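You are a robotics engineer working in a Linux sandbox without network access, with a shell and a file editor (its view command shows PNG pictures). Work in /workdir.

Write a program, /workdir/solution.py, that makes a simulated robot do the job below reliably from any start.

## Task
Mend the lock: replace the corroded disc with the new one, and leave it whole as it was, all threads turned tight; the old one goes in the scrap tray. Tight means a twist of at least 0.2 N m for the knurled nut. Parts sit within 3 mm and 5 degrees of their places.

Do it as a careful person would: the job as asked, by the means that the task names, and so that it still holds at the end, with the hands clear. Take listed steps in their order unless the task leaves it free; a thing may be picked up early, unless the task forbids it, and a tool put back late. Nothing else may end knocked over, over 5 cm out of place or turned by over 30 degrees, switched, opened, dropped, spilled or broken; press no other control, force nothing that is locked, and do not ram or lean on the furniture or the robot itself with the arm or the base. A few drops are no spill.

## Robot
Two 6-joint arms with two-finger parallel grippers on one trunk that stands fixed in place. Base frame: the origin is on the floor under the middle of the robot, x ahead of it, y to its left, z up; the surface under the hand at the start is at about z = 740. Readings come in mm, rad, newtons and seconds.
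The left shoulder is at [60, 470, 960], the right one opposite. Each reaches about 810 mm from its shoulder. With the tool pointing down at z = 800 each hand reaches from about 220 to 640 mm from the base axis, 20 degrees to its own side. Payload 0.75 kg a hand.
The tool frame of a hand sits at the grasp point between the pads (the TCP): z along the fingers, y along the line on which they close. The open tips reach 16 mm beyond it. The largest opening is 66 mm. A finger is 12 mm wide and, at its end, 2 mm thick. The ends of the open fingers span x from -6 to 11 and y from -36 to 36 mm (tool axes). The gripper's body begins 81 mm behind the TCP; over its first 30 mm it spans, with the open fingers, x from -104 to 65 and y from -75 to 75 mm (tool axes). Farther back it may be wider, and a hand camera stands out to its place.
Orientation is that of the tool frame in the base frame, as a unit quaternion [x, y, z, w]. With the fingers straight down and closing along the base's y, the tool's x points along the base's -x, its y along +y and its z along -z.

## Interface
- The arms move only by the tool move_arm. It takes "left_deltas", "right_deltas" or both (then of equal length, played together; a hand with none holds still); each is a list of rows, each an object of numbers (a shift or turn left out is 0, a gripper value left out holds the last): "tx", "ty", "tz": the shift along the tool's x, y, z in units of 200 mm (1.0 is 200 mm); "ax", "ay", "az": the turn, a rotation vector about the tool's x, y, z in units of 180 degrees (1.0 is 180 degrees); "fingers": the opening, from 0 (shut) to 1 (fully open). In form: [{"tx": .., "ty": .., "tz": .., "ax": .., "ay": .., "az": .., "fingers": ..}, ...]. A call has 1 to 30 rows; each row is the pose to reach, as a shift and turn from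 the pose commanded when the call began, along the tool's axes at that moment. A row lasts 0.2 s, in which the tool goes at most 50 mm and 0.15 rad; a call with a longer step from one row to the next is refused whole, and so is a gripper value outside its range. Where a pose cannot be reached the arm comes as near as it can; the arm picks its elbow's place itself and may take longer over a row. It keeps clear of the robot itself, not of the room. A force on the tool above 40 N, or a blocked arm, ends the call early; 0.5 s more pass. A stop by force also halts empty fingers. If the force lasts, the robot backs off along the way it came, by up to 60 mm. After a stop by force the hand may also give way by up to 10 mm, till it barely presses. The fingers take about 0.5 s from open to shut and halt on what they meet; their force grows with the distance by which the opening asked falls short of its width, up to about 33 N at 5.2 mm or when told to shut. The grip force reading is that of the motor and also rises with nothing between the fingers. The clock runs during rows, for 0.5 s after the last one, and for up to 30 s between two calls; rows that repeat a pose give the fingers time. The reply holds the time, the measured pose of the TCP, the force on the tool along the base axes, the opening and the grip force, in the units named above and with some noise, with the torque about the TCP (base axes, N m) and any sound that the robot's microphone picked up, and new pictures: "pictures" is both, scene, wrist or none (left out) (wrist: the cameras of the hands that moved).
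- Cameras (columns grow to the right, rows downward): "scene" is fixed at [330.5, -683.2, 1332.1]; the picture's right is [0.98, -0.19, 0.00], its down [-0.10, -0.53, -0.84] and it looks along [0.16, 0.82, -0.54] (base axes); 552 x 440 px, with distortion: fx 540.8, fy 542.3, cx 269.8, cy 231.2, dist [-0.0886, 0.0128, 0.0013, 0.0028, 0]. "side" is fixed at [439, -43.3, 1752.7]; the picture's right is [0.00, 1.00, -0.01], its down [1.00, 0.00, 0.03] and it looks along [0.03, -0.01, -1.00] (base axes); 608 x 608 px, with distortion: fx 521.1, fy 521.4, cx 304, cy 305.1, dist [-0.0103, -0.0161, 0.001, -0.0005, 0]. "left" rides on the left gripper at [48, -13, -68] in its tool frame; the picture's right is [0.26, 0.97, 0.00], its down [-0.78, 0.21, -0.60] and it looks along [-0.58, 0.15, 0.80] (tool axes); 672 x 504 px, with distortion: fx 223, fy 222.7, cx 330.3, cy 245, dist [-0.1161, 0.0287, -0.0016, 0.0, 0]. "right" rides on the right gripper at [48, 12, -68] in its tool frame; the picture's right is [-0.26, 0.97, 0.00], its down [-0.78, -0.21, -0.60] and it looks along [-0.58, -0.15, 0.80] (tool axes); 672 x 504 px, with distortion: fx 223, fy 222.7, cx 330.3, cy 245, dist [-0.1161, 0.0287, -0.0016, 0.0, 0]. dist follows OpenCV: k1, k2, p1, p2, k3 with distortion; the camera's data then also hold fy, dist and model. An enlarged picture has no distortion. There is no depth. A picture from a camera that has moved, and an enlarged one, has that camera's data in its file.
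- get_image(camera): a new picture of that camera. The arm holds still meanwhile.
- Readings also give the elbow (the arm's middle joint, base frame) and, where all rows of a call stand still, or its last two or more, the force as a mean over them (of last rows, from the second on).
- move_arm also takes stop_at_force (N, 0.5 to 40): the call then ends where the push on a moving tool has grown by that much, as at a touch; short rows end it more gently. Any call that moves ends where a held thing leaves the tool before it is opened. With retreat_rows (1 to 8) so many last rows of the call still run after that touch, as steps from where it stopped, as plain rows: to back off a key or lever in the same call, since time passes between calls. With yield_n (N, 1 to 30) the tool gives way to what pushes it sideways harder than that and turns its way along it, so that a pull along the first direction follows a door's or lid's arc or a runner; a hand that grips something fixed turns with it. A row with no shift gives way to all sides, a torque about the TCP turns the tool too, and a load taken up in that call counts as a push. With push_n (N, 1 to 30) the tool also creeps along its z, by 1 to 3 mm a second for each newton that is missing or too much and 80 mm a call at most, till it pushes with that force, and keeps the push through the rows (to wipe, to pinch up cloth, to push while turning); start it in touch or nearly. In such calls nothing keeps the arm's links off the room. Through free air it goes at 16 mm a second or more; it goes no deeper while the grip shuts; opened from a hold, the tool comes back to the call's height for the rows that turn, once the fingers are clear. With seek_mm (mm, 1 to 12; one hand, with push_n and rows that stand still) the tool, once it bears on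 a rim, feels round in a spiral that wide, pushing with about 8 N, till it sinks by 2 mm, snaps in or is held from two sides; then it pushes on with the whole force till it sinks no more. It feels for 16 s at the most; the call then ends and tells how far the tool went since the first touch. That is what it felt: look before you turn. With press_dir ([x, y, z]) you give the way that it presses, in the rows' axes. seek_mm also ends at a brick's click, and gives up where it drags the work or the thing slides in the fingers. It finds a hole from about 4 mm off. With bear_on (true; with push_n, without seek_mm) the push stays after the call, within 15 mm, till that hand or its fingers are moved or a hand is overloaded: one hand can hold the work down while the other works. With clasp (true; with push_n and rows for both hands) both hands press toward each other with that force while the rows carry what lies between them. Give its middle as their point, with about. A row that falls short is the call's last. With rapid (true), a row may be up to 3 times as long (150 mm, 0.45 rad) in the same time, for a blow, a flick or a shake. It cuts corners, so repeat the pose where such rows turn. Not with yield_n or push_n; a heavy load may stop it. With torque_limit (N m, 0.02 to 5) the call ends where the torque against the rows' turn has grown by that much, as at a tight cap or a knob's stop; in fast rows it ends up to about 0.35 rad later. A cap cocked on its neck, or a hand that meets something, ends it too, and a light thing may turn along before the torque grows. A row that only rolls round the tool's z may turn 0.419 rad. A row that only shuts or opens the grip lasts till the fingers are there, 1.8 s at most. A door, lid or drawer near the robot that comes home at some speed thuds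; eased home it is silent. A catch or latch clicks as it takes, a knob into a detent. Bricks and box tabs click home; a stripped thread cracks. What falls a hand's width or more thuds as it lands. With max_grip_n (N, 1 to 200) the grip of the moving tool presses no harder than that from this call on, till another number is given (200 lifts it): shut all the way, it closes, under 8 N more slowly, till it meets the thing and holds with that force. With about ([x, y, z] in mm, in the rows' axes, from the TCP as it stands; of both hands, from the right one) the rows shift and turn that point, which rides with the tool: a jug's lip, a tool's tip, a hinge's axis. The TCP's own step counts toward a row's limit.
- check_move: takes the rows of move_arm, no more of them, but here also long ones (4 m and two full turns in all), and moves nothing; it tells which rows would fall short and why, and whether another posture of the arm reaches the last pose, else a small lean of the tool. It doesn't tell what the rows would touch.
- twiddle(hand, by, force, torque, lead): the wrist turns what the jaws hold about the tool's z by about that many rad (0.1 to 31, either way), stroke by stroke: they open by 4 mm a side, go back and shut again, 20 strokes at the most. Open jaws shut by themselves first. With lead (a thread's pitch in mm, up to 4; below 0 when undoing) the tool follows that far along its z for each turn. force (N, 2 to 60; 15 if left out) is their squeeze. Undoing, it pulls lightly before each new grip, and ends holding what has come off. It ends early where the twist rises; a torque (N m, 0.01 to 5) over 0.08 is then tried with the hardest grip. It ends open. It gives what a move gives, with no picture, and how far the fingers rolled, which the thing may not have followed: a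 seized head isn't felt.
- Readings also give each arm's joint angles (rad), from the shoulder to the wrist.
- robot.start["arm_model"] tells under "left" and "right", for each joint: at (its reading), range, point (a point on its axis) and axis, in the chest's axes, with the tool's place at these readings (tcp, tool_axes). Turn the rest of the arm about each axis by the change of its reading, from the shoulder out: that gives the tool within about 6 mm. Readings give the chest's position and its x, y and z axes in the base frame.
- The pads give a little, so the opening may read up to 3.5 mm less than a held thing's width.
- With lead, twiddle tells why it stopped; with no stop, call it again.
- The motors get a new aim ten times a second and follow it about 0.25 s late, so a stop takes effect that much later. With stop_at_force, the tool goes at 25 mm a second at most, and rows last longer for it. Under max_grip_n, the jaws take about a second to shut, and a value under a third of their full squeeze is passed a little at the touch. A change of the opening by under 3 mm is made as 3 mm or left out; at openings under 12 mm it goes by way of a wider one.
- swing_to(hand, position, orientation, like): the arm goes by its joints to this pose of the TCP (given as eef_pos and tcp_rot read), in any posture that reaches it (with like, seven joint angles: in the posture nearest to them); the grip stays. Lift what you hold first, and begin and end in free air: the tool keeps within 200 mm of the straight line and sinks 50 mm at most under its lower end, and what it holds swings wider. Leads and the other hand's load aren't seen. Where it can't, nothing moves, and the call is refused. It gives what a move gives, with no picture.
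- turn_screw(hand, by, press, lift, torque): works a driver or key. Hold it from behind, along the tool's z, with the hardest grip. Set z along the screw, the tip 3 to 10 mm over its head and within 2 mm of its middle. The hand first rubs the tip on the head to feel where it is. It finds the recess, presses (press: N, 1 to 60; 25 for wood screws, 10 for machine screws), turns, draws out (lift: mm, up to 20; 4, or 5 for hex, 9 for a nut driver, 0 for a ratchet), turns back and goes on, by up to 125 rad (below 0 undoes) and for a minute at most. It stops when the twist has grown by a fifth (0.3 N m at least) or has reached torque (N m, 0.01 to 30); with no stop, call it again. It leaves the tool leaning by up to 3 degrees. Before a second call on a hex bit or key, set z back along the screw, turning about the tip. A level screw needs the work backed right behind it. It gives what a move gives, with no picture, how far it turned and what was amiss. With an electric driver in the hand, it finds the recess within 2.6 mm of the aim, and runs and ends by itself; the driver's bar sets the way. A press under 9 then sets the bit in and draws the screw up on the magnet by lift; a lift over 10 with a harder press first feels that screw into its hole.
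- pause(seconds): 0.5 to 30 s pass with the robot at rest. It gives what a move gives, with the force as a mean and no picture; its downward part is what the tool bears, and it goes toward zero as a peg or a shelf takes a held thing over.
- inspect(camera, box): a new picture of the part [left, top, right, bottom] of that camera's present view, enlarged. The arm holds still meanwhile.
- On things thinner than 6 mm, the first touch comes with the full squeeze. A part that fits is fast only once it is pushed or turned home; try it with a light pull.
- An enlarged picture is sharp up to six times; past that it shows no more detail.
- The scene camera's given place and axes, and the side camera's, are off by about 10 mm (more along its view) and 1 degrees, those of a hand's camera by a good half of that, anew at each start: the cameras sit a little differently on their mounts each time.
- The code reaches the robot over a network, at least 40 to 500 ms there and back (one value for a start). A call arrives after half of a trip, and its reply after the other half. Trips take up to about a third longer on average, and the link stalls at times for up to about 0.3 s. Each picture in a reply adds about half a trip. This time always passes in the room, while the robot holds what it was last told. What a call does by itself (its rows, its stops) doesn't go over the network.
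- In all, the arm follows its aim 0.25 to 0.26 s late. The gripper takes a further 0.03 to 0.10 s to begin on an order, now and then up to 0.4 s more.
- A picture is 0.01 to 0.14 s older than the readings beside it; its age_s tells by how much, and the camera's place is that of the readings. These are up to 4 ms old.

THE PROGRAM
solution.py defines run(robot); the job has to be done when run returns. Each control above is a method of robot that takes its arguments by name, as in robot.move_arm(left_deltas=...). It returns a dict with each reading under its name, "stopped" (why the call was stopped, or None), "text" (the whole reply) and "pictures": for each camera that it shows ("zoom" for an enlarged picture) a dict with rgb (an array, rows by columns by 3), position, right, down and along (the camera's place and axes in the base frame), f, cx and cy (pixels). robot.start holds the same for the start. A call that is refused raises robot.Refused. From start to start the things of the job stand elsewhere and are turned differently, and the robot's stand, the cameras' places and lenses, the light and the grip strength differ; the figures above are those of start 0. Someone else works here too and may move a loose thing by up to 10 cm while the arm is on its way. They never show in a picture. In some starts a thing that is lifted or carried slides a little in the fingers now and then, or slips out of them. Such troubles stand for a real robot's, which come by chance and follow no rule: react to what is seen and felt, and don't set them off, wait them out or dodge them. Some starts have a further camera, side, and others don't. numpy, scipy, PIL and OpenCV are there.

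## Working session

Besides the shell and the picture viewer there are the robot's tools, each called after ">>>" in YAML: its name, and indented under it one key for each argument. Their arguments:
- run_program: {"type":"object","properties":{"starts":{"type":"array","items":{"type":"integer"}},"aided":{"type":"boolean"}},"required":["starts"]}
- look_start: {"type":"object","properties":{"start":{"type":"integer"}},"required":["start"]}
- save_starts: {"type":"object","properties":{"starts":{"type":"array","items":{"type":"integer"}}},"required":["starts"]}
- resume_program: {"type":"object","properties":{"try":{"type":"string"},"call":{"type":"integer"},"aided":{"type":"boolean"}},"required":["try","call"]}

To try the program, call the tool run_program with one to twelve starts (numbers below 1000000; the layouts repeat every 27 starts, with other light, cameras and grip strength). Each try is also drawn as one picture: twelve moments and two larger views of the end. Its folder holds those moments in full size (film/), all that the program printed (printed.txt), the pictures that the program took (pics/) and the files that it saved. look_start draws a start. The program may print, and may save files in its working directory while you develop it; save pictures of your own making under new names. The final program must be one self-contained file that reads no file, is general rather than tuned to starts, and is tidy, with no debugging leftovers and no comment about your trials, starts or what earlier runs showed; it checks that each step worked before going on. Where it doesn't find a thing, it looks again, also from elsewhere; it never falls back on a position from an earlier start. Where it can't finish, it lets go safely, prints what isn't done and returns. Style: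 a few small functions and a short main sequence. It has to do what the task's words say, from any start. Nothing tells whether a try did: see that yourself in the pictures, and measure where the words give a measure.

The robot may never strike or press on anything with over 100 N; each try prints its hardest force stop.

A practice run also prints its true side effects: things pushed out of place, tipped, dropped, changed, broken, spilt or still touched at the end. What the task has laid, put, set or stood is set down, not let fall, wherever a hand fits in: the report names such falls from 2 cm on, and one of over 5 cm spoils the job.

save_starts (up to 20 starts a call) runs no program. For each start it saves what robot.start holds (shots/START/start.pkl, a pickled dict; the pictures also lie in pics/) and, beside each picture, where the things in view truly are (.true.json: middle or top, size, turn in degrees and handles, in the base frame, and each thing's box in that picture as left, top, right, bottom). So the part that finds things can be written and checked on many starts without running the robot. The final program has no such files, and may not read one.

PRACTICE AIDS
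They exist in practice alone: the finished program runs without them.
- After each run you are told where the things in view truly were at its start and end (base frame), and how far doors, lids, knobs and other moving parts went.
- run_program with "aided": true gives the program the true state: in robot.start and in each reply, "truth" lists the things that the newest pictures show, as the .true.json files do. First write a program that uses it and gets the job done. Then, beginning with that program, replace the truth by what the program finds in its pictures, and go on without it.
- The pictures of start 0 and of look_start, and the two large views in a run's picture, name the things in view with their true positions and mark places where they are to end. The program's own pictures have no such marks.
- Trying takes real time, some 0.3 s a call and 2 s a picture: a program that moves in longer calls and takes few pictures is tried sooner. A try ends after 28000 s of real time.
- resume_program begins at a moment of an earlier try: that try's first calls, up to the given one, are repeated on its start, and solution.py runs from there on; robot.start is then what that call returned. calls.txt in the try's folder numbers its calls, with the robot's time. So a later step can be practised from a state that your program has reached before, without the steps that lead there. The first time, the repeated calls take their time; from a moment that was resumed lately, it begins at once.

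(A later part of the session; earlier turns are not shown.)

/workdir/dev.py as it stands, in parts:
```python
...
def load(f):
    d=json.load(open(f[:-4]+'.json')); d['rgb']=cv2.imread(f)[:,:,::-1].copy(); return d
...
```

```bash
cd /workdir; ls; ls src runs; wc -l src/*.py; cat mk.sh
```

```text
an1.py
an2.py
an3.py
an4.py
an5.py
an6.py
an7.py
an8.py
an9.py
dev.py
kin.py
list_starts.py
mk.sh
mm.py
mont.py
pics
plot.py
runs
shots
solution.py
src
start0
v
runs:
003_start0
004_start0
005_start0
006_start0
007_start0
007_start4
008_start0
009_start0

src:
chain.py
devlog.py
e0.py
e1.py
e2.py
e3.py
e4.py
e5.py
edges.py
exp_base.py
geo.py
hand.py
marks.py
   46 src/chain.py
   34 src/devlog.py
   14 src/e0.py
   19 src/e1.py
   19 src/e2.py
   31 src/e3.py
   44 src/e4.py
   10 src/e5.py
  166 src/edges.py
   37 src/exp_base.py
   83 src/geo.py
  175 src/hand.py
   54 src/marks.py
  732 total
#!/bin/bash
cd /workdir/src; cat $(for n in "$@"; do echo $n.py; done) > ../solution.py
```

```bash
cd /workdir; cat src/geo.py src/edges.py
```

```text
import cv2
import numpy as np
from scipy.optimize import least_squares
from scipy.spatial import ConvexHull
from scipy.spatial.transform import Rotation

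UP = np.array([0.0, 0.0, 1.0])


def pose(place=(0, 0, 0), axes=np.eye(3)):
    matrix = np.eye(4)
    matrix[:3, :3], matrix[:3, 3] = axes, place
    return matrix


def turn(vector):
    return Rotation.from_rotvec(vector).as_matrix()


def upright(place, yaw=0.0):
    return pose(place, turn(UP * yaw))


def nudge(step):
    return pose(step[:3], turn(step[3:6]))


def inverse(matrix):
    return np.linalg.inv(matrix)


def carried(matrix, points):
    return np.asarray(points, float) @ matrix[:3, :3].T + matrix[:3, 3]


def gap(start, end):
    """Shift and turn, along the room's axes, from one pose to another."""
    twist = Rotation.from_matrix(end[:3, :3] @ start[:3, :3].T).as_rotvec()
    return np.r_[end[:3, 3] - start[:3, 3], twist]


def unit(vectors):
    return vectors / np.maximum(np.linalg.norm(vectors, axis=-1, keepdims=True), 1e-9)


class View:
    """A picture with its lens; points are given in the camera's frame."""

    def __init__(self, picture):
        self.rgb = np.asarray(picture["rgb"])
        self.focal = np.array([picture["f"], picture.get("fy", picture["f"])], float)
        self.centre = np.array([picture["cx"], picture["cy"]], float)
        self.dist = np.array(picture.get("dist", [0] * 5), float)
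        axes = np.array([picture["right"], picture["down"], picture["along"]], float).T
        self.read = pose(picture["position"], Rotation.from_matrix(axes).as_matrix())
        self.size = np.array(self.rgb.shape[1::-1])
        self.tone = cv2.GaussianBlur(np.sqrt(self.rgb.astype(np.float32) + 8) * 16, (0, 0), 0.9)

    def pixels(self, points):
        flat = points[..., :2] / np.maximum(points[..., 2:], 1.0)
        x, y = flat[..., 0], flat[..., 1]
        k1, k2, p1, p2, _ = self.dist
        r2 = np.minimum(x * x + y * y, 9.0)
        radial = 1 + r2 * (k1 + k2 * r2)
        bent = np.stack([x * radial + 2 * p1 * x * y + p2 * (r2 + 2 * x * x),
                         y * radial + 2 * p2 * x * y + p1 * (r2 + 2 * y * y)], -1)
        return bent * self.focal + self.centre

    def rays(self, pixels):
        pixels = np.asarray(pixels, float).reshape(-1, 2)
        rays = np.c_[(pixels - self.centre) / self.focal, np.ones(len(pixels))]
        for _ in range(20):
            rays[:, :2] += 0.8 * (pixels - self.pixels(rays * 100)) / self.focal
        return rays

    def shows(self, pixels, margin=2):
        return ((pixels > margin) & (pixels < self.size - 1 - margin)).all(-1)

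    def sample(self, pixels, image=None):
        image = self.tone if image is None else image
        grid = pixels.reshape(-1, pixels.shape[-2], 2).astype(np.float32)
        found = cv2.remap(image, grid, None, cv2.INTER_LINEAR, borderMode=cv2.BORDER_REPLICATE)
        return found.reshape(pixels.shape[:-1] + image.shape[2:])


ANY, WARM, COOL, DARK, PALE = (0, 0), (1, 0), (-1, 0), (0, -1), (0, 1)


def line(start, end, spacing, cue):
    """Points along an edge: place, direction, and how the inside differs (warmth, brightness)."""
    length = np.linalg.norm(end - start)
    count = max(1, round(length / spacing))
    share = (np.arange(count)[:, None] + 0.5) / count
    return np.c_[start + share * (end - start), np.tile([*(end - start) / length, *cue], (count, 1))]


class Solid:
    """A convex body. It hides what lies behind it and, given a cue, lends its outline to a fit."""

    def __init__(self, corners, cue=None, spacing=2.0, opaque=True):
        self.corners, self.cue, self.spacing, self.opaque = np.array(corners, float), cue, spacing, opaque
        hull = ConvexHull(self.corners)
        self.planes = np.unique(hull.equations.round(6), axis=0)
        self.facets = hull.equations
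        self.seams = np.array([(a, b, *np.delete(hull.simplices[a], k))
                               for a, others in enumerate(hull.neighbors) for k, b in enumerate(others) if a < b])

    def outline(self, eye):
        facing = self.facets[:, :3] @ eye + self.facets[:, 3] > 0
        edges = [np.zeros((0, 8))]
        for _, _, i, j in self.seams[facing[self.seams[:, 0]] != facing[self.seams[:, 1]]]:
            a, b = self.corners[i], self.corners[j]
            if np.cross(a - eye, b - eye) @ (self.corners.mean(0) - eye) < 0:
                a, b = b, a
            edges.append(line(a, b, self.spacing, self.cue))
        return np.vstack(edges)

    def hides(self, eye, points):
        slope = (points - eye) @ self.planes[:, :3].T
        cross = -(self.planes[:, :3] @ eye + self.planes[:, 3]) / np.where(np.abs(slope) < 1e-9, 1e-9, slope)
        enter = np.where(slope < 0, cross, 0).max(1)
        leave = np.where(slope >= 0, cross, np.inf).min(1)
        return (enter < leave) & (enter < 1 - 0.3 / np.linalg.norm(points - eye, axis=1))


def block(half_x, half_y, *levels):
    """Corners of a box; a level is a height, or a height and how far the sides are drawn in there."""
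    levels = [level if np.ndim(level) else (level, 0) for level in levels]
    return [(a * (half_x - inset), b * (half_y - inset), z) for a in (-1, 1) for b in (-1, 1) for z, inset in levels]


def drum(*rings, y=0.0, count=40):
    """Corners of a turned part from its rings (radius, height)."""
    angles = np.arange(count) * 2 * np.pi / count
    return [(r * np.cos(a), y + r * np.sin(a), z) for r, z in rings for a in angles]


def hidden(points, others):
    """Which points (camera's frame) lie behind other things, each given as (solids, pose)."""
    blocked = np.zeros(len(points), bool)
    for solids, seen in others:
        back = inverse(seen)
        for solid in solids:
            if solid.opaque:
                blocked |= solid.hides(back[:3, 3], carried(back, points))
    return blocked


def outline(solids, seen, others=()):
    """The edges of a thing that show in this pose, in the thing's frame."""
    eye = inverse(seen)[:3, 3]
    edges = []
    for solid in solids:
        if solid.cue is not None:
            own = solid.outline(eye)
            rest = [([other for other in solids if other is not solid], seen), *others]
            points = carried(seen, own[:, :3])
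            edges.append(own[~hidden(points, rest) & (points[:, 2] > 10)])
    return np.vstack(edges)


def across(view, seen, edges):
    """Where edges lie in the picture, and the direction out of the thing."""
    spots = view.pixels(carried(seen, edges[:, :3]))
    along = unit(view.pixels(carried(seen, edges[:, :3] + 0.1 * edges[:, 3:6])) - spots)
    return spots, along[:, ::-1] * [1, -1]


def agreement(inner, outer, cues):
    """From -1 to 1: how well the colours on the two sides of edges differ in the way of their cues."""
    def traits(tone):
        return np.stack([(tone[..., 0] - tone[..., 2]) / tone.sum(-1) * 25, np.log(tone.sum(-1)) * 5], -1)

    change = traits(inner) - traits(outer)
    told = np.abs(cues).sum(-1) > 0
    return np.clip(np.where(told, (change * cues).sum(-1), np.abs(change).sum(-1)), -1, 1)


def edge_offsets(view, spots, normals, cues, reach):
    """How far out from each spot the nearest edge of the right kind lies, and how clear it is."""
    steps = np.arange(-reach - 3, reach + 4.0)
    tracks = spots[:, None] + steps[None, :, None] * normals[:, None]
    sideways = normals[:, None, ::-1] * [1, -1]
    profile = sum(view.sample(tracks + k * sideways) for k in (-2.0, 0.0, 2.0)) / 3
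    change = np.linalg.norm(profile[:, 3:-1] - profile[:, 1:-3], axis=2) / 2
    before, here, after = change[:, :-2], change[:, 1:-1], change[:, 2:]
    clear = np.maximum(agreement(profile[:, :-6], profile[:, 6:], cues[:, None]), 0) * np.minimum(here / 5, 1)
    clear *= (here >= before) & (here > after) & (clear > 0.15)
    best = (clear * here ** 0.25 * np.exp(-(steps[3:-3] / reach) ** 2)).argmax(1)
    a, b, c, clear = (values[np.arange(len(spots)), best] for values in (before, here, after, clear))
    return steps[3:-3][best] + np.clip(0.5 * (a - c) / np.minimum(a - 2 * b + c, -1e-6), -0.5, 0.5), clear


def edge_matches(view, seen, edges, reach):
    """Rows of: point on the thing, pixel that it should lie on, direction in which that counts, trust."""
    spots, normals = across(view, seen, edges)
    shown = view.shows(spots, 5)
    if not shown.any():
        return np.zeros((0, 8))
    edges, spots, normals = edges[shown], spots[shown], normals[shown]
    offsets, clear = edge_offsets(view, spots, normals, edges[:, 6:], reach)
    return np.c_[edges[:, :3], spots + offsets[:, None] * normals, normals, clear]


def misses(view, seen, matches):
    return ((view.pixels(carried(seen, matches[:, :3])) - matches[:, 3:5]) * matches[:, 5:7]).sum(1)


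def fit(view, start, match, leeway, reaches, pivot=(0, 0, 0)):
    """Move a thing's pose (in the camera's frame) till it lies on what match(pose, reach) finds.

    leeway says how far the start may be wrong (mm and rad, about the pivot, along the thing's axes).
    Returns the pose and the share of the thing's features that were found where they belong.
    """
    def moved(step):
        return start @ pose(pivot) @ nudge(step) @ pose(np.negative(pivot))

    step, share, firmness = np.zeros(6), 0.0, np.array(leeway, float) ** -2
    for reach in reaches:
        matches = match(moved(step), reach)
        if len(matches) < 10:
            return start, 0.0
        miss, scale = misses(view, moved(step), matches), max(0.7, reach / 3)
        slopes = np.array([(misses(view, moved(step + probe), matches) - miss) / probe.max()
                           for probe in np.diag([1e-2] * 3 + [1e-4] * 3)]).T
        change = np.zeros(6)
        for widen in (3, 2, 1.5, 1, 1, 1, 1, 1):
            weight = matches[:, 7] / (1 + ((miss + slopes @ change) / (widen * scale)) ** 2) ** 2 / (2 * scale ** 2)
            change = -np.linalg.solve(slopes.T @ (slopes * weight[:, None]) + np.diag(firmness),
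                                      slopes.T @ (weight * miss) + firmness * step)
        step = step + change
        share = np.mean((matches[:, 7] > 0) & (np.abs(misses(view, moved(step), matches)) < 1.5))
    return moved(step), share


def best_shift(view, start, edges, shifts, width):
    """The pose, of these shifts along the thing's axes, at which its edges agree best with the picture."""
    edges = edges[::1 + len(edges) // 200]
    _, normals = across(view, start, edges)
    spots = view.pixels(carried(start, edges[:, :3]) + (shifts @ start[:3, :3].T)[:, None])
    merit = agreement(view.sample(spots - width * normals), view.sample(spots + width * normals), edges[:, 6:])
    merit = (merit * view.shows(spots)).mean(1)
    best = np.argsort(-merit)[:1]
    return start @ pose(shifts[best].mean(0)), merit[best[0]]


def lattice(reach, spacing):
    spans = [np.arange(-(r // spacing), r // spacing + 1) * spacing for r in reach]
    return np.stack(np.meshgrid(*spans, indexing="ij"), -1).reshape(-1, 3)
```

```bash
cd /workdir; cat src/marks.py src/chain.py
```

```text
SPINDLES = (72.0, 26.0, -20.0)
STUD = -74.0
NUMERALS = np.array([(x, y + spindle, area) for spindle in SPINDLES for x, y, area in
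                     ((18.9, 0.32, 14.0), (6.25, -17.05, 25.5), (-14.08, -11.8, 25.8), (-16.0, 9.2, 26.2))])


def flattened(view, seen, half_x, half_y, height, scale):
    """The picture as it would look from straight above, on a level plane of the thing."""
    x, y = np.meshgrid(np.arange(-half_x, half_x, 1 / scale), np.arange(-half_y, half_y, 1 / scale), indexing="ij")
    points = np.stack([x, y, np.full_like(x, height)], -1)
    spots = view.pixels(carried(seen, points))
    return view.sample(spots, view.rgb).astype(np.float32), points, view.shows(spots)


def numeral_matches(view, seen, height, others, reach):
    """Matches for the white numerals on the cover, whose top lies at this height."""
    flat, points, shown = flattened(view, seen, 36, 110, height, 4)
    pale = flat.min(2)
    ground = cv2.morphologyEx(pale, cv2.MORPH_OPEN, np.ones((17, 17), np.uint8))
    peak = cv2.dilate(pale, np.ones((13, 13), np.uint8))
    ink = (pale > (ground + peak) / 2) & (peak > ground + 35) & (peak > 1.5 * ground) & shown
    _, _, stats, middles = cv2.connectedComponentsWithStats(ink.astype(np.uint8))
    middles, areas = middles[1:, ::-1] / 4 + points[0, 0, :2], stats[1:, 4] / 16
    patches = carried(seen, [(x + a, y + b, height) for x, y, _ in NUMERALS for a in (-4, 0, 4) for b in (-3, 0, 3)])
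    clear = (~hidden(patches, others) & view.shows(view.pixels(patches), 4)).reshape(len(NUMERALS), -1).all(1)
    matches = []
    for x, y, area in NUMERALS[clear & (len(areas) > 0)]:
        away = np.linalg.norm(middles - (x, y), axis=1) + 99 * (np.abs(np.log(areas / area)) > 0.5)
        if away.min() < reach:
            spot = view.pixels(carried(seen, [*middles[away.argmin()], height]))
            matches += [(x, y, height, *spot, *direction, 12.0) for direction in np.eye(2)]
    return np.array(matches).reshape(-1, 8)


def finger_edges(opening):
    """The outline of both fingertips in the hand's frame, whose origin lies midway between the tips."""
    edges = []
    for side in (-1, 1):
        near, far, outer = np.array([(5, 0, 0), (-4.9, 0, 0), (5, 1.55, 0)])
        corners = [far + [-6.4, 1.66, -18], far, near, outer, outer + [3.5, 8.0, -18]]
        corners = [(corner + [0, opening / 2 + 0.1, 0]) * [1, side, 1] for corner in corners]
        edges += [line(*(corners[k], corners[k + 1])[::side], 0.8, DARK) for k in (0, 1, 3)]
    return np.vstack(edges)


FINGERS = [Solid([(x, side * y, z) for z, xs, ys in ((1, (6, -6), (-0.7, 3)), (-74, (21, -33), (3, 38)))
                  for x in xs for y in ys]) for side in (-1, 1)]


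def fingers_in_view(hand, opening):
    """The fingers as things that hide others; hand is the hand's pose in the camera's frame."""
    return [([finger], hand @ pose((0, side * opening / 2, 0))) for finger, side in zip(FINGERS, (-1, 1))]


class Chain:
    """The six moving joints of one arm."""
    MOVING = [0, 1, 3, 4, 5, 6]

    def __init__(self, model, chest):
        self.rest = np.array(model["at"])[self.MOVING]
        self.range = np.array(model["range"])[self.MOVING]
        self.points = carried(chest, np.array(model["point"])[self.MOVING])
        self.axes = unit(np.array(model["axis"])[self.MOVING]) @ chest[:3, :3].T
        self.tool = chest @ pose(model["tcp"], Rotation.from_matrix(np.array(model["tool_axes"]).T).as_matrix())

    def frames(self, joints):
        links = [np.eye(4)]
        for point, axes in zip(self.points, turn(self.axes * (joints - self.rest)[:, None])):
            links.append(links[-1] @ pose(point - axes @ point, axes))
        return links

    def pose(self, joints):
        return self.frames(joints)[-1] @ self.tool

    def slopes(self, joints):
        """The tool's shift and turn for a turn of each joint, and the tool's pose."""
        links = self.frames(joints)
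        tool = links[-1] @ self.tool
        axes = np.array([link[:3, :3] @ axis for link, axis in zip(links, self.axes)])
        points = np.array([carried(link, point) for link, point in zip(links, self.points)])
        return np.vstack([np.cross(axes, tool[:3, 3] - points).T, axes.T]), tool

    def solve(self, goal, near):
        """Joint angles for a pose of the tool, or None where it is out of reach."""
        joints = np.array(near, float)
        for _ in range(40):
            slopes, tool = self.slopes(joints)
            step = np.linalg.lstsq(slopes, gap(tool, goal), rcond=1e-9)[0]
            size = np.abs(step).max()
            joints = np.clip(joints + step * min(1.0, 0.25 / (size + 1e-12)), *self.range.T)
            if size < 1e-6:
                return joints
        return None


def leaning(place, heading, lean):
    """Tool pose with the fingers down, their tips swung out toward the heading."""
    return pose(place, turn(UP * heading) @ turn([0, -lean, 0]) @ np.diag([-1.0, 1.0, -1.0]))
```

```bash
cd /workdir; cat src/hand.py src/devlog.py
```

```text
TIPS = pose((3.6, 0, 16))
ROW_KEYS = ("tx", "ty", "tz", "ax", "ay", "az")
FULL_OPENING = 66.0


class Trouble(Exception):
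    """A step did not work."""


def between(start, end, share):
    step = gap(start, end) * share
    return pose(start[:3, 3] + step[:3], turn(step[3:]) @ start[:3, :3])


def raised(place, height):
    return pose(UP * height) @ place


class Hand:
    """One arm with its camera. Poses are those of the point between the fingertips, as it truly lies."""

    def __init__(self, robot, side):
        start = robot.start
        self.robot, self.side = robot, side
        self.chain = Chain(start["arm_model"][side], pose(start["chest position"], np.array(start["chest axes"]).T))
        self.chain.tool = self.chain.tool @ TIPS
        self.note(start)
        self.aim = self.joints.copy()
        # How far a joint's aim has to lead it, backward and forward, to get it over its friction.
        self.lead = np.array([[-3, -41, -4, -7, -12, -7], [3, 5, 9, 6, 2, 6]]) / 1000
        self.given_mount = inverse(View(start["pictures"][side]).read) @ self.read
        self.mount = self.given_mount.copy()
        self.error = np.zeros(6)

    def note(self, reply):
        self.read = pose(reply[self.side + "_eef_pos"],
                         Rotation.from_quat(reply[self.side + "_tcp_rot"]).as_matrix()) @ TIPS
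        coarse = np.array(reply[self.side + "_joint angles"])[Chain.MOVING]
        fine = self.chain.solve(self.read, coarse)
        self.joints = coarse if fine is None or np.abs(fine - coarse).max() > 0.05 else fine
        self.opening = reply[self.side + "_grip_width"]
        self.force = np.array(reply[self.side + "_force"])
        self.torque = np.array(reply[self.side + "_torque"])

    def swivel(self, place):
        """The turn about the vertical from straight ahead to where the arm points."""
        out = place[:3, 3] - 216 * place[:3, 2] - self.chain.points[0]
        return turn(UP * np.arctan2(out[1], out[0]))

    def truly(self, read):
        shift, twist = self.error.reshape(2, 3) @ self.swivel(read).T
        return pose(read[:3, 3] + shift, turn(twist) @ read[:3, :3])

    def as_read(self, true):
        read = true
        for _ in range(3):
            shift, twist = self.error.reshape(2, 3) @ self.swivel(read).T
            read = pose(true[:3, 3] - shift, turn(-twist) @ true[:3, :3])
        return read

    def correct(self, true):
        self.error = (gap(self.read, true).reshape(2, 3) @ self.swivel(self.read)).ravel()

    @property
    def now(self):
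        return self.truly(self.read)

    @property
    def eye(self):
        return self.now @ inverse(self.mount)

    def heading(self, point):
        out = np.asarray(point)[:2] - self.chain.points[0, :2]
        return np.arctan2(out[1], out[0])

    def send(self, aims, opening=None, **options):
        """Plays these joint aims, one a row. Returns why the robot stopped early, or None."""
        back = TIPS @ inverse(self.chain.pose(self.aim))
        rows = []
        for aim in aims:
            step = gap(np.eye(4), back @ self.chain.pose(aim) @ inverse(TIPS))
            rows.append(dict(zip(ROW_KEYS, (step / ([200] * 3 + [np.pi] * 3)).tolist())))
            if opening is not None:
                rows[-1]["fingers"] = min(1.0, opening / FULL_OPENING)
        reply = self.robot.move_arm(**{self.side + "_deltas": rows}, **options)
        self.note(reply)
        self.aim = self.joints.copy() if reply["stopped"] else np.array(aims[-1])
        LOG(self, 'send', reply)  # DEV
        return reply["stopped"]

    def course(self, goals, pace):
        """Joint angles, one set a row, along straight lines through these poses."""
        course, start = [self.joints], self.now
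        for goal in goals:
            step = gap(start, goal)
            rows = int(np.ceil(1.3 * max(np.linalg.norm(step[:3]) / pace, np.linalg.norm(step[3:]) / 0.09, 0.5)))
            for share in np.arange(1, rows + 1) / rows:
                eased = share - 0.6 * np.sin(2 * np.pi * share) / (2 * np.pi) if rows > 2 else share
                joints = self.chain.solve(self.as_read(between(start, goal, eased)), course[-1])
                if joints is None or joints[2] < 0.3:
                    raise Trouble(f"the {self.side} arm does not reach {goal[:3, 3].round()}")
                course.append(joints)
            start = goal
        return np.array(course)

    def move(self, *goals, pace=25.0, opening=None, free=True, **options):
        """Goes through these poses, leading each joint by its friction; free means that nothing is touched."""
        course = self.course(goals, pace)
        lead, aims = np.clip(self.aim - self.joints, *self.lead), []
        for before, joints in zip(course, course[1:]):
            wanted = np.clip(lead + (joints - before) * 500 * np.diff(self.lead, axis=0)[0], *self.lead)
            if np.abs(wanted - lead)[1] > 0.02 or not aims:
                aims.append(before + lead + 0.75 * (wanted - lead))
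            lead = wanted
            aims.append(joints + lead)
        for first in range(0, len(aims), 30):
            stopped = self.send(aims[first:first + 30], opening, **options)
            if stopped:
                return stopped
        if free:
            late = np.clip(course[-1] - self.joints, -0.012, 0.012)
            far = np.abs(course[-1] - course[0]) > 0.1
            for bound, other in (self.lead, self.lead[::-1]):
                pushed = late * (lead == bound)
                bound += 0.6 * pushed
                other += 0.3 * pushed * far
            self.lead[1] = np.maximum(self.lead[1], self.lead[0] + 0.002)
        return None

    def settle(self, goal, within=1.0, tries=5):
        """Corrects till the fingertips are this near the goal sideways, and about as near in height."""
        for _ in range(tries):
            off = gap(self.now, goal)
            if np.linalg.norm(off * [1, 1, 0.5, 50, 50, 50]) < within:
                break
            self.move(goal, pace=10)

    def grip(self, opening, **options):
        self.send([self.aim] * 3, opening, **options)

    def look(self, points=None, margin=20):
        """A picture from this hand, enlarged round these points of the room."""
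        if points is None:
            reply = self.robot.get_image(camera=self.side)
            view = View(reply["pictures"][self.side])
        else:
            whole = View(self.robot.start["pictures"][self.side])
            spots = np.clip(whole.pixels(carried(inverse(self.eye), points)), 0, whole.size)
            low, high = spots.min(0) - margin, spots.max(0) + margin
            half = whole.size * np.clip(((high - low) / whole.size).max(), 1 / 6, 0.62) / 2
            middle = np.clip((low + high) / 2, half, whole.size - half)
            reply = self.robot.inspect(camera=self.side, box=[int(v) for v in (*middle - half, *middle + half)])
            view = View(reply["pictures"]["zoom"])
        self.read = view.read @ self.given_mount
        joints = self.chain.solve(self.read, self.joints)
        self.joints = self.joints if joints is None else joints
        LOG(self, 'look', view)  # DEV
        return view

    def fingers(self):
        return fingers_in_view(self.mount, self.opening)

    def find_fingers(self):
        """Learns how the camera sits on the hand, from the fingertips in its picture."""
        edges = finger_edges(self.opening)
        view = self.look(carried(self.now, edges[:, :3]), 40)
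        start, _ = best_shift(view, self.given_mount, edges, lattice((17, 14, 20), 1.5), 4)
        mount, share = fit(view, start, lambda seen, reach: edge_matches(view, seen, edges, reach),
                           [10] * 3 + [0.005] * 3, (8, 5, 3, 2))
        if share > 0.8:
            self.mount = mount
        DRAW(view, mount, edge_matches(view, mount, edges, 2), f'fingers {share:.2f} {inverse(mount)[:3,3]}')  # DEV
        return share > 0.8
import pickle
np.set_printoptions(precision=2, suppress=True, linewidth=170)
RECORD=[]; COUNT={'calls':0,'draw':0}; VERBOSE=[False]
class Counting:
    def __init__(s,robot): s.r=robot; s.start=robot.start; s.Refused=robot.Refused; s.last=None
    def __getattr__(s,name):
        def call(**kw):
            COUNT['calls']+=1; s.last=getattr(s.r,name)(**kw); return s.last
        return call
def LOG(h,kind,x):
    e=dict(call=COUNT['calls'],kind=kind,side=h.side,aim=h.aim.copy(),joints=h.joints.copy(),read=h.read.copy(),now=h.now,lead=h.lead.copy(),mount=h.mount.copy(),opening=h.opening,force=h.force,torque=h.torque)
    if kind=='send':
        e['time']=x['time']; e['truth']=x.get('truth'); e['text']=x['text']
        if VERBOSE[0] or x['stopped']: print(f" [{COUNT['calls']}] {h.side[0]} t{x['time']} p",h.now[:3,3],'lead',np.round((h.aim-h.joints)*1e3),'F',h.force,'T',h.torque,'w',h.opening,x[h.side+'_grip_force'],x['stopped'] or '')
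    elif kind!='look': e['x']=x
    RECORD.append(e)
def SAY(*a): print(f"[{COUNT['calls']}]",*a)
def DRAW(view,seen,m,label):
    im=view.rgb.copy(); 
    if len(m):
        ok=(m[:,7]>0)&(np.abs(misses(view,seen,m))<1.5)
        for p,o in zip(view.pixels(carried(seen,m[:,:3])),ok): cv2.circle(im,(int(p[0]*16),int(p[1]*16)),14,(0,255,0) if o else (255,0,0),-1,cv2.LINE_AA,4)
    cv2.putText(im,label,(5,im.shape[0]-8),0,0.5,(255,0,255),2); COUNT['draw']+=1
    cv2.imwrite(f"d{COUNT['calls']:04d}_{COUNT['draw']:03d}.jpg",im[:,:,::-1])
def DUMP(): pickle.dump(RECORD,open('log.pkl','wb'))
def RESTORE(robot,run,call,start):
    robot.start=pickle.load(open(f'/workdir/shots/{start}/start.pkl','rb')); COUNT['calls']=call
    hands=[Hand(robot,s) for s in ('left','right')]
    log=pickle.load(open(f'/workdir/runs/{run}/log.pkl','rb')); RECORD.extend(e for e in log if e['call']<=call)
    for h in hands:
        e=[e for e in RECORD if e['side']==h.side][-1]
        for k in ('aim','joints','read','lead','mount','opening'): setattr(h,k,e[k])
        h.correct(e['now'])
    return hands
```

```bash
cd /workdir; cat src/e0.py src/e4.py src/e5.py dev.py mm.py
```

```text
def knob(y,z=51): return Solid(drum((12.65,z),(12.65,z+10.5),(12.28,z+15.4),(11.8,z+16.3),y=y),WARM)
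WOOD=Solid(block(41.3,124,0,29,(30,1)),WARM,3); COVERED=Solid(block(27,104,30,50),COOL,3)
NUTS=[Solid(drum((14,50),(14,64),y=STUD)),Solid(drum((14.1,63.99),(14.1,64),y=STUD),PALE,opaque=False)]
def sight(h,lock,S,y,coarse=False,numerals=True,extra=()):
    v=h.look(carried(lock,[(a,y+b,z) for a in(-45,45) for b in(-60,60) for z in (30,68)]),0); F=h.fingers()+list(extra); T=inverse(h.eye)@lock
    if coarse: T,m=best_shift(v,T,outline(S,T,F),lattice([21,21,15],1.5),4)
    def match(T,r): return np.vstack([edge_matches(v,T,outline(S,T,F),r)]+([numeral_matches(v,T,50,[(S[2:],T)]+F,5)] if numerals else []))
    T,sh=fit(v,T,match,[10]*3+[.06]*3 if coarse else [3]*3+[.015]*3,[14,10,6,4,3] if coarse else [10,6,4,3],(0,y,60))
    old=h.now; h.correct(lock@inverse(T)@h.mount); d=gap(old,h.now); SAY('sight',round(sh,2),d[:3],np.degrees(d[3:]),'err',h.error[:3],np.degrees(h.error[3:]),'at',carried(inverse(lock),h.now[:3,3]))
    DRAW(v,T,match(T,3),f'{sh:.2f}')
def run(robot):
    robot=Counting(robot)
    try: main(robot)
    finally: DUMP()
def knob(y,z=51): return Solid(drum((12.65,z),(12.65,z+10.5),(12.28,z+15.4),(11.8,z+16.3),y=y),WARM)
WOOD=Solid(block(41.3,124,0,29,(30,1)),WARM,3); COVERED=Solid(block(27,104,30,50),COOL,3)
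NUTS=[Solid(drum((14,50),(14,64),y=STUD)),Solid(drum((14.1,63.99),(14.1,64),y=STUD),PALE,opaque=False)]
def sight(h,lock,S,y,coarse=False,numerals=True,extra=()):
    v=h.look(carried(lock,[(a,y+b,z) for a in(-45,45) for b in(-60,60) for z in (30,68)]),0); F=h.fingers()+list(extra); T=inverse(h.eye)@lock
    if coarse: T,m=best_shift(v,T,outline(S,T,F),lattice([21,21,15],1.5),4)
    def match(T,r): return np.vstack([edge_matches(v,T,outline(S,T,F),r)]+([numeral_matches(v,T,50,[(S[2:],T)]+F,5)] if numerals else []))
    T,sh=fit(v,T,match,[10]*3+[.06]*3 if coarse else [3]*3+[.015]*3,[14,10,6,4,3] if coarse else [10,6,4,3],(0,y,60))
    old=h.now; h.correct(lock@inverse(T)@h.mount); d=gap(old,h.now); SAY('sight',round(sh,2),d[:3],np.degrees(d[3:]),'err',h.error[:3],np.degrees(h.error[3:]),'at',carried(inverse(lock),h.now[:3,3]))
    DRAW(v,T,match(T,3),f'{sh:.2f}')
def run(robot):
    robot=Counting(robot)
    try: main(robot)
    finally: DUMP()
def main(robot):
    L,R=Hand(robot,'left'),Hand(robot,'right'); lock=pose([467,22.5,740])
    for h,y in ((L,1),(R,-1)):
        p=(300,300*y,850); h.move(leaning(p,h.heading(p)+0.9*y,0)); print(h.find_fingers())
    R.move(leaning((300,-300,930),0.5,0))
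    S=[WOOD,COVERED]+NUTS+[knob(y) for y in SPINDLES]
    for k,y in enumerate(SPINDLES):
        p=carried(lock,(0,y,54.5)); G=leaning(p,L.heading(p),np.radians([6,10,16][k]))
        L.move(raised(G,70),opening=44); sight(L,lock,S,y,True)
        L.move(raised(G,22)); sight(L,lock,S,y); L.settle(raised(G,22)); 
        VERBOSE[0]=True
        L.move(G,pace=8); L.settle(G); sight(L,lock,S,y); L.settle(G)
        L.grip(0); sight(L,lock,S,y); L.look([p+[0,0,8]],50)
        a=L.now
        if k==0:
            sl,_=L.chain.slopes(L.joints); dq=np.linalg.solve(sl,[0,0,1,0,0,0]); 
            for i in range(14):
                L.send([L.aim+dq*4]) 
                if L.now[2,3]>a[2,3]+15: break
        L.move(raised(a,28),pace=5,free=False); L.look([p+[0,0,8],p+[0,0,30]],50)
        S=S[:4]+[knob(y) for y in SPINDLES[k+1:]]
        p=np.array([375,190-60*k,743.5]); G=leaning(p,L.heading(p),np.radians([6,10,16][k]))
        L.move(raised(G,80),raised(G,10)); L.settle(raised(G,10)); L.move(G,pace=3); L.look([p+[0,0,8]],50); L.move(raised(G,-3),pace=3,free=False); L.look([p+[0,0,8]],50)
        L.grip(44); L.move(raised(G,25),pace=10); L.look([p+[0,0,8]],50); L.move(raised(G,90))
        VERBOSE[0]=False
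    p=carried(lock,(0,0,54.5)); G=leaning(p,L.heading(p),0.25); L.move(raised(G,40),opening=66); sight(L,lock,S,26); L.look(carried(lock,[(0,26,55)]),50)
    L.move(leaning((300,250,930),-0.6,0))
    p=carried(lock,(0,STUD,53.5)); G=leaning(p,R.heading(p),0.1)
    R.move(raised(G,70),opening=44); sight(R,lock,S,-40,True); R.move(raised(G,22)); sight(R,lock,S,-50); R.look([p],50)
    SAY('state',[(h.mount.tolist(),h.error.tolist()) for h in (L,R)][:0])
def main(robot):
    L,R=RESTORE(robot,'008_start0',111,0); lock=pose([467,22.5,740]); VERBOSE[0]=True
    S=[WOOD,COVERED]+NUTS
    p=carried(lock,(0,STUD,53.5)); G=leaning(p,R.heading(p),0.0)@pose((3.6,0,0))
    R.move(raised(G,20)); sight(R,lock,S,-50); R.move(G,pace=6); sight(R,lock,S,-50); R.settle(G,1.5,2)
    for k in range(5):
        r=robot.twiddle(hand='right',by=-6.3,force=25,lead=-1.0); R.note(r); R.aim=R.joints.copy()
        print(r['text'].split('right_elbow')[1][:600], [t for t in r['text'].split('\n') if 'stop' in t or 'right_' in t and 'joint' not in t and 'elbow' not in t],r['time'])
        r=R.robot.inspect(camera='right',box=[260,150,440,285]); print([t for t in r['truth'] if 'nut' in t['name']])
        if R.opening<30: break
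import json,pickle,sys,glob
import numpy as np,cv2
np.set_printoptions(precision=2, suppress=True, linewidth=170)
def load(f):
    d=json.load(open(f[:-4]+'.json')); d['rgb']=cv2.imread(f)[:,:,::-1].copy(); return d
def use(*names):
    g=sys._getframe(1).f_globals
    for n in names: exec(compile(open(f'/workdir/src/{n}.py').read(),n,'exec'),g)
def dots(im,uv,c,r=1):
    for p in np.asarray(uv).reshape(-1,2):
        if np.isfinite(p).all() and np.abs(p).max()<5000: cv2.circle(im,(int(p[0]*16),int(p[1]*16)),int(r*16),c,-1,cv2.LINE_AA,4)
def sheet(fn,ims,n=3,w=560,labels=None):
    out=[]
    for k,im in enumerate(ims):
        h=int(w*0.76); s=min(w/im.shape[1],h/im.shape[0]); im=cv2.resize(im,None,fx=s,fy=s,interpolation=cv2.INTER_AREA if s<1 else cv2.INTER_CUBIC)
        c=np.zeros((h,w,3),np.uint8); c[:im.shape[0],:im.shape[1]]=im[:h,:w]
        if labels: cv2.putText(c,str(labels[k]),(5,18),0,0.55,(255,0,255),2)
        out.append(c)
    while len(out)%n: out.append(np.zeros_like(out[0]))
    cv2.imwrite(fn,np.vstack([np.hstack(out[i:i+n]) for i in range(0,len(out),n)])[:,:,::-1])
from dev import *
fs=sys.argv[4:]
sheet(sys.argv[1],[cv2.imread(f)[:,:,::-1] for f in fs],int(sys.argv[2]),int(sys.argv[3]),[f.split('/')[-1][:-4] for f in fs])
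```

View /workdir/start0/pics/000_scene.png

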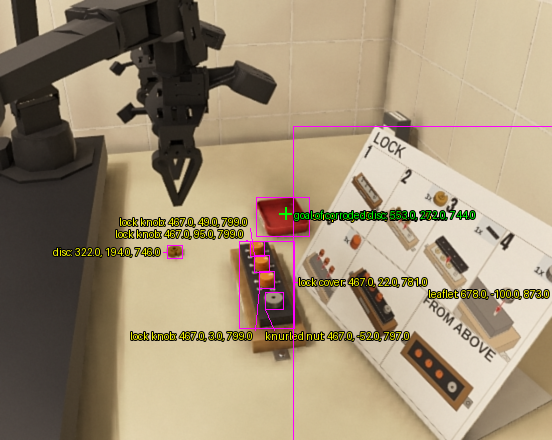

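```bash
cd /workdir; cat runs/009_start0/printed.txt | cut -c1-400; ls runs/009_start0 runs/009_start0/pics | head -40; python3 -c "
import json;d=json.load(open('shots/0/pics/000_scene.true.json'));print(json.dumps(d)[:3000])"; ls shots/0 shots/0/pics
```

```text
 [112] r t157.8 p [465.93 -52.   815.39] lead [-2. -3. 18. -2. -9.  3.] F [-8.1 -8.1 -0.4] T [ 0.09 -0.08 -0.01] w 43.9 0.1 
[113] sight 0.8 [ 0.5   0.07 -1.04] [-0.37 -0.39  0.13] err [-1.5   1.67  0.89] [ 0.48 -1.26 -0.75] at [  0.12 -73.73  74.81]
 [114] r t160.6 p [465.9  -51.63 794.82] lead [ -3. -27.  16.  -0.  -6.   3.] F [ 8.3  7.1 -1.2] T [-0.07  0.1  -0.01] w 43.9 0.1 
[115] sight 0.84 [0.14 0.32 0.17] [-0.08  0.16 -0.08] err [-1.18  1.79  1.07] [ 0.53 -1.1  -0.83] at [ -0.07 -73.85  54.13]
 [116] r t162.5 p [464.52 -53.94 790.44] lead [ -3. -35.  15.  -1.  -5.   1.] F [ 6.6  8.1 -1.8] T [ 0.01 -0.05  0.01] w 43.9 0.0 
 [117] r t163.7 p [465.77 -52.98 794.42] lead [ -3. -38.  13.  -1.  -8.   3.] F [ 4.1  3.7 -1.7] T [-0.04  0.07 -0.03] w 43.9 0.0 
: [257.9, -265.1, 1069.8]
chest position: [-0.1, -0.1, 960.0]
chest axes: [[1.0, 0.0, 0.0], [0.0, 1.0, 0.0], [0.0, 0.0, 1.0]]
fingers rolled: -4.241
strokes: 6 ['right_eef_pos: [465.7, -52.9, 812.4]', 'right_tcp_rot: [0.988, 0.151, 0.007, 0.001]', 'right_force: [4.5, 5.0, 0.7]', 'right_mean force: [4.34, 4.3, 0.78]', 'right_torque: [-0.11, 0.07, 0.01]', 'right_grip_width: 63.4', 'right_grip_force: 0.1'] 225.2
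[{'name': 'knurled nut', 'centre': [467.0, -51.0, 798.0], 'size': [28.0, 28.0, 14.0], 'yaw': 120.0, 'tilt': 0, 'foot_top_z': [791.0, 805.0]}]
: [258.0, -264.0, 1070.1]
chest position: [0.0, -0.1, 960.0]
chest axes: [[1.0, 0.0, -0.0001], [0.0, 1.0, 0.0], [0.0001, 0.0, 1.0]]
fingers rolled: -0.052
strokes: 3
stopped: the arm has no room for the strokes ['right_eef_pos: [465.5, -53.7, 812.6]', 'right_tcp_rot: [0.96, 0.28, 0.006, 0.005]', 'right_force: [-6.1, -6.0, -0.4]', 'right_torque: [0.18, -0.06, -0.03]', 'right_grip_width: 27.0', 'right_grip_force: 22.7', 'stopped: the arm has no room for the strokes'] 253.4
[{'name': 'knurled nut', 'centre': [467.0, -51.0, 798.0], 'size': [28.0, 28.0, 14.0], 'yaw': 122.0, 'tilt': 0, 'foot_top_z': [791.0, 805.0]}]
runs/009_start0:
calls.txt
d0113_001.jpg
d0115_002.jpg
film
film.png
log.pkl
pics
printed.txt
solution.py

runs/009_start0/pics:
135_zoom.json
135_zoom.png
137_zoom.json
137_zoom.png
140_zoom.json
140_zoom.png
145_zoom.json
145_zoom.png
148_zoom.json
148_zoom.png
{"time_s": 0.0, "things": [{"name": "disc", "centre": [322.0, 194.0, 746.0], "size": [30.0, 30.0, 12.0], "yaw": -169.0, "tilt": 0, "foot_top_z": [740.0, 751.0], "box": [167, 245, 182, 258]}, {"name": "lock cover", "centre": [467.0, 22.0, 781.0], "size": [208.0, 54.0, 18.0], "yaw": -90.0, "tilt": 0, "foot_top_z": [772.0, 790.0], "box": [239, 241, 294, 328]}, {"name": "knurled nut", "centre": [467.0, -52.0, 797.0], "size": [28.0, 28.0, 14.0], "yaw": -90.0, "tilt": 0, "foot_top_z": [790.0, 804.0], "box": [265, 292, 283, 309]}, {"name": "lock knob", "centre": [467.0, 95.0, 799.0], "size": [25.0, 25.0, 17.0], "yaw": -90.0, "tilt": 0, "foot_top_z": [791.0, 808.0], "box": [250, 241, 264, 256]}, {"name": "lock knob", "centre": [467.0, 49.0, 799.0], "size": [25.0, 25.0, 17.0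], "yaw": -90.0, "tilt": 0, "foot_top_z": [791.0, 808.0], "box": [254, 255, 269, 272]}, {"name": "lock knob", "centre": [467.0, 3.0, 799.0], "size": [25.0, 25.0, 17.0], "yaw": -90.0, "tilt": 0, "foot_top_z": [791.0, 808.0], "box": [259, 271, 274, 288]}, {"name": "scrap", "top": [553.0, 272.0, 744.0], "size": [114.0, 84.0], "yaw": -88.0}, {"name": "scrap tray", "centre": [553.0, 272.0, 751.0], "size": [120.0, 90.0, 22.0], "yaw": -88.0, "tilt": 0, "foot_top_z": [740.0, 762.0], "box": [256, 197, 309, 236]}, {"name": "leaflet", "centre": [678.0, -100.0, 873.0], "size": [420.0, 193.0, 265.0], "yaw": -75.0, "tilt": 0, "foot_top_z": [740.0, 1005.0], "box": [293, 126, 565, 455]}]}
shots/0:
pics
start.pkl

shots/0/pics:
000_left.json
000_left.png
000_left.true.json
000_right.json
000_right.png
000_right.true.json
000_scene.json
000_scene.png
000_scene.true.json
000_side.json
000_side.png
000_side.true.json
```

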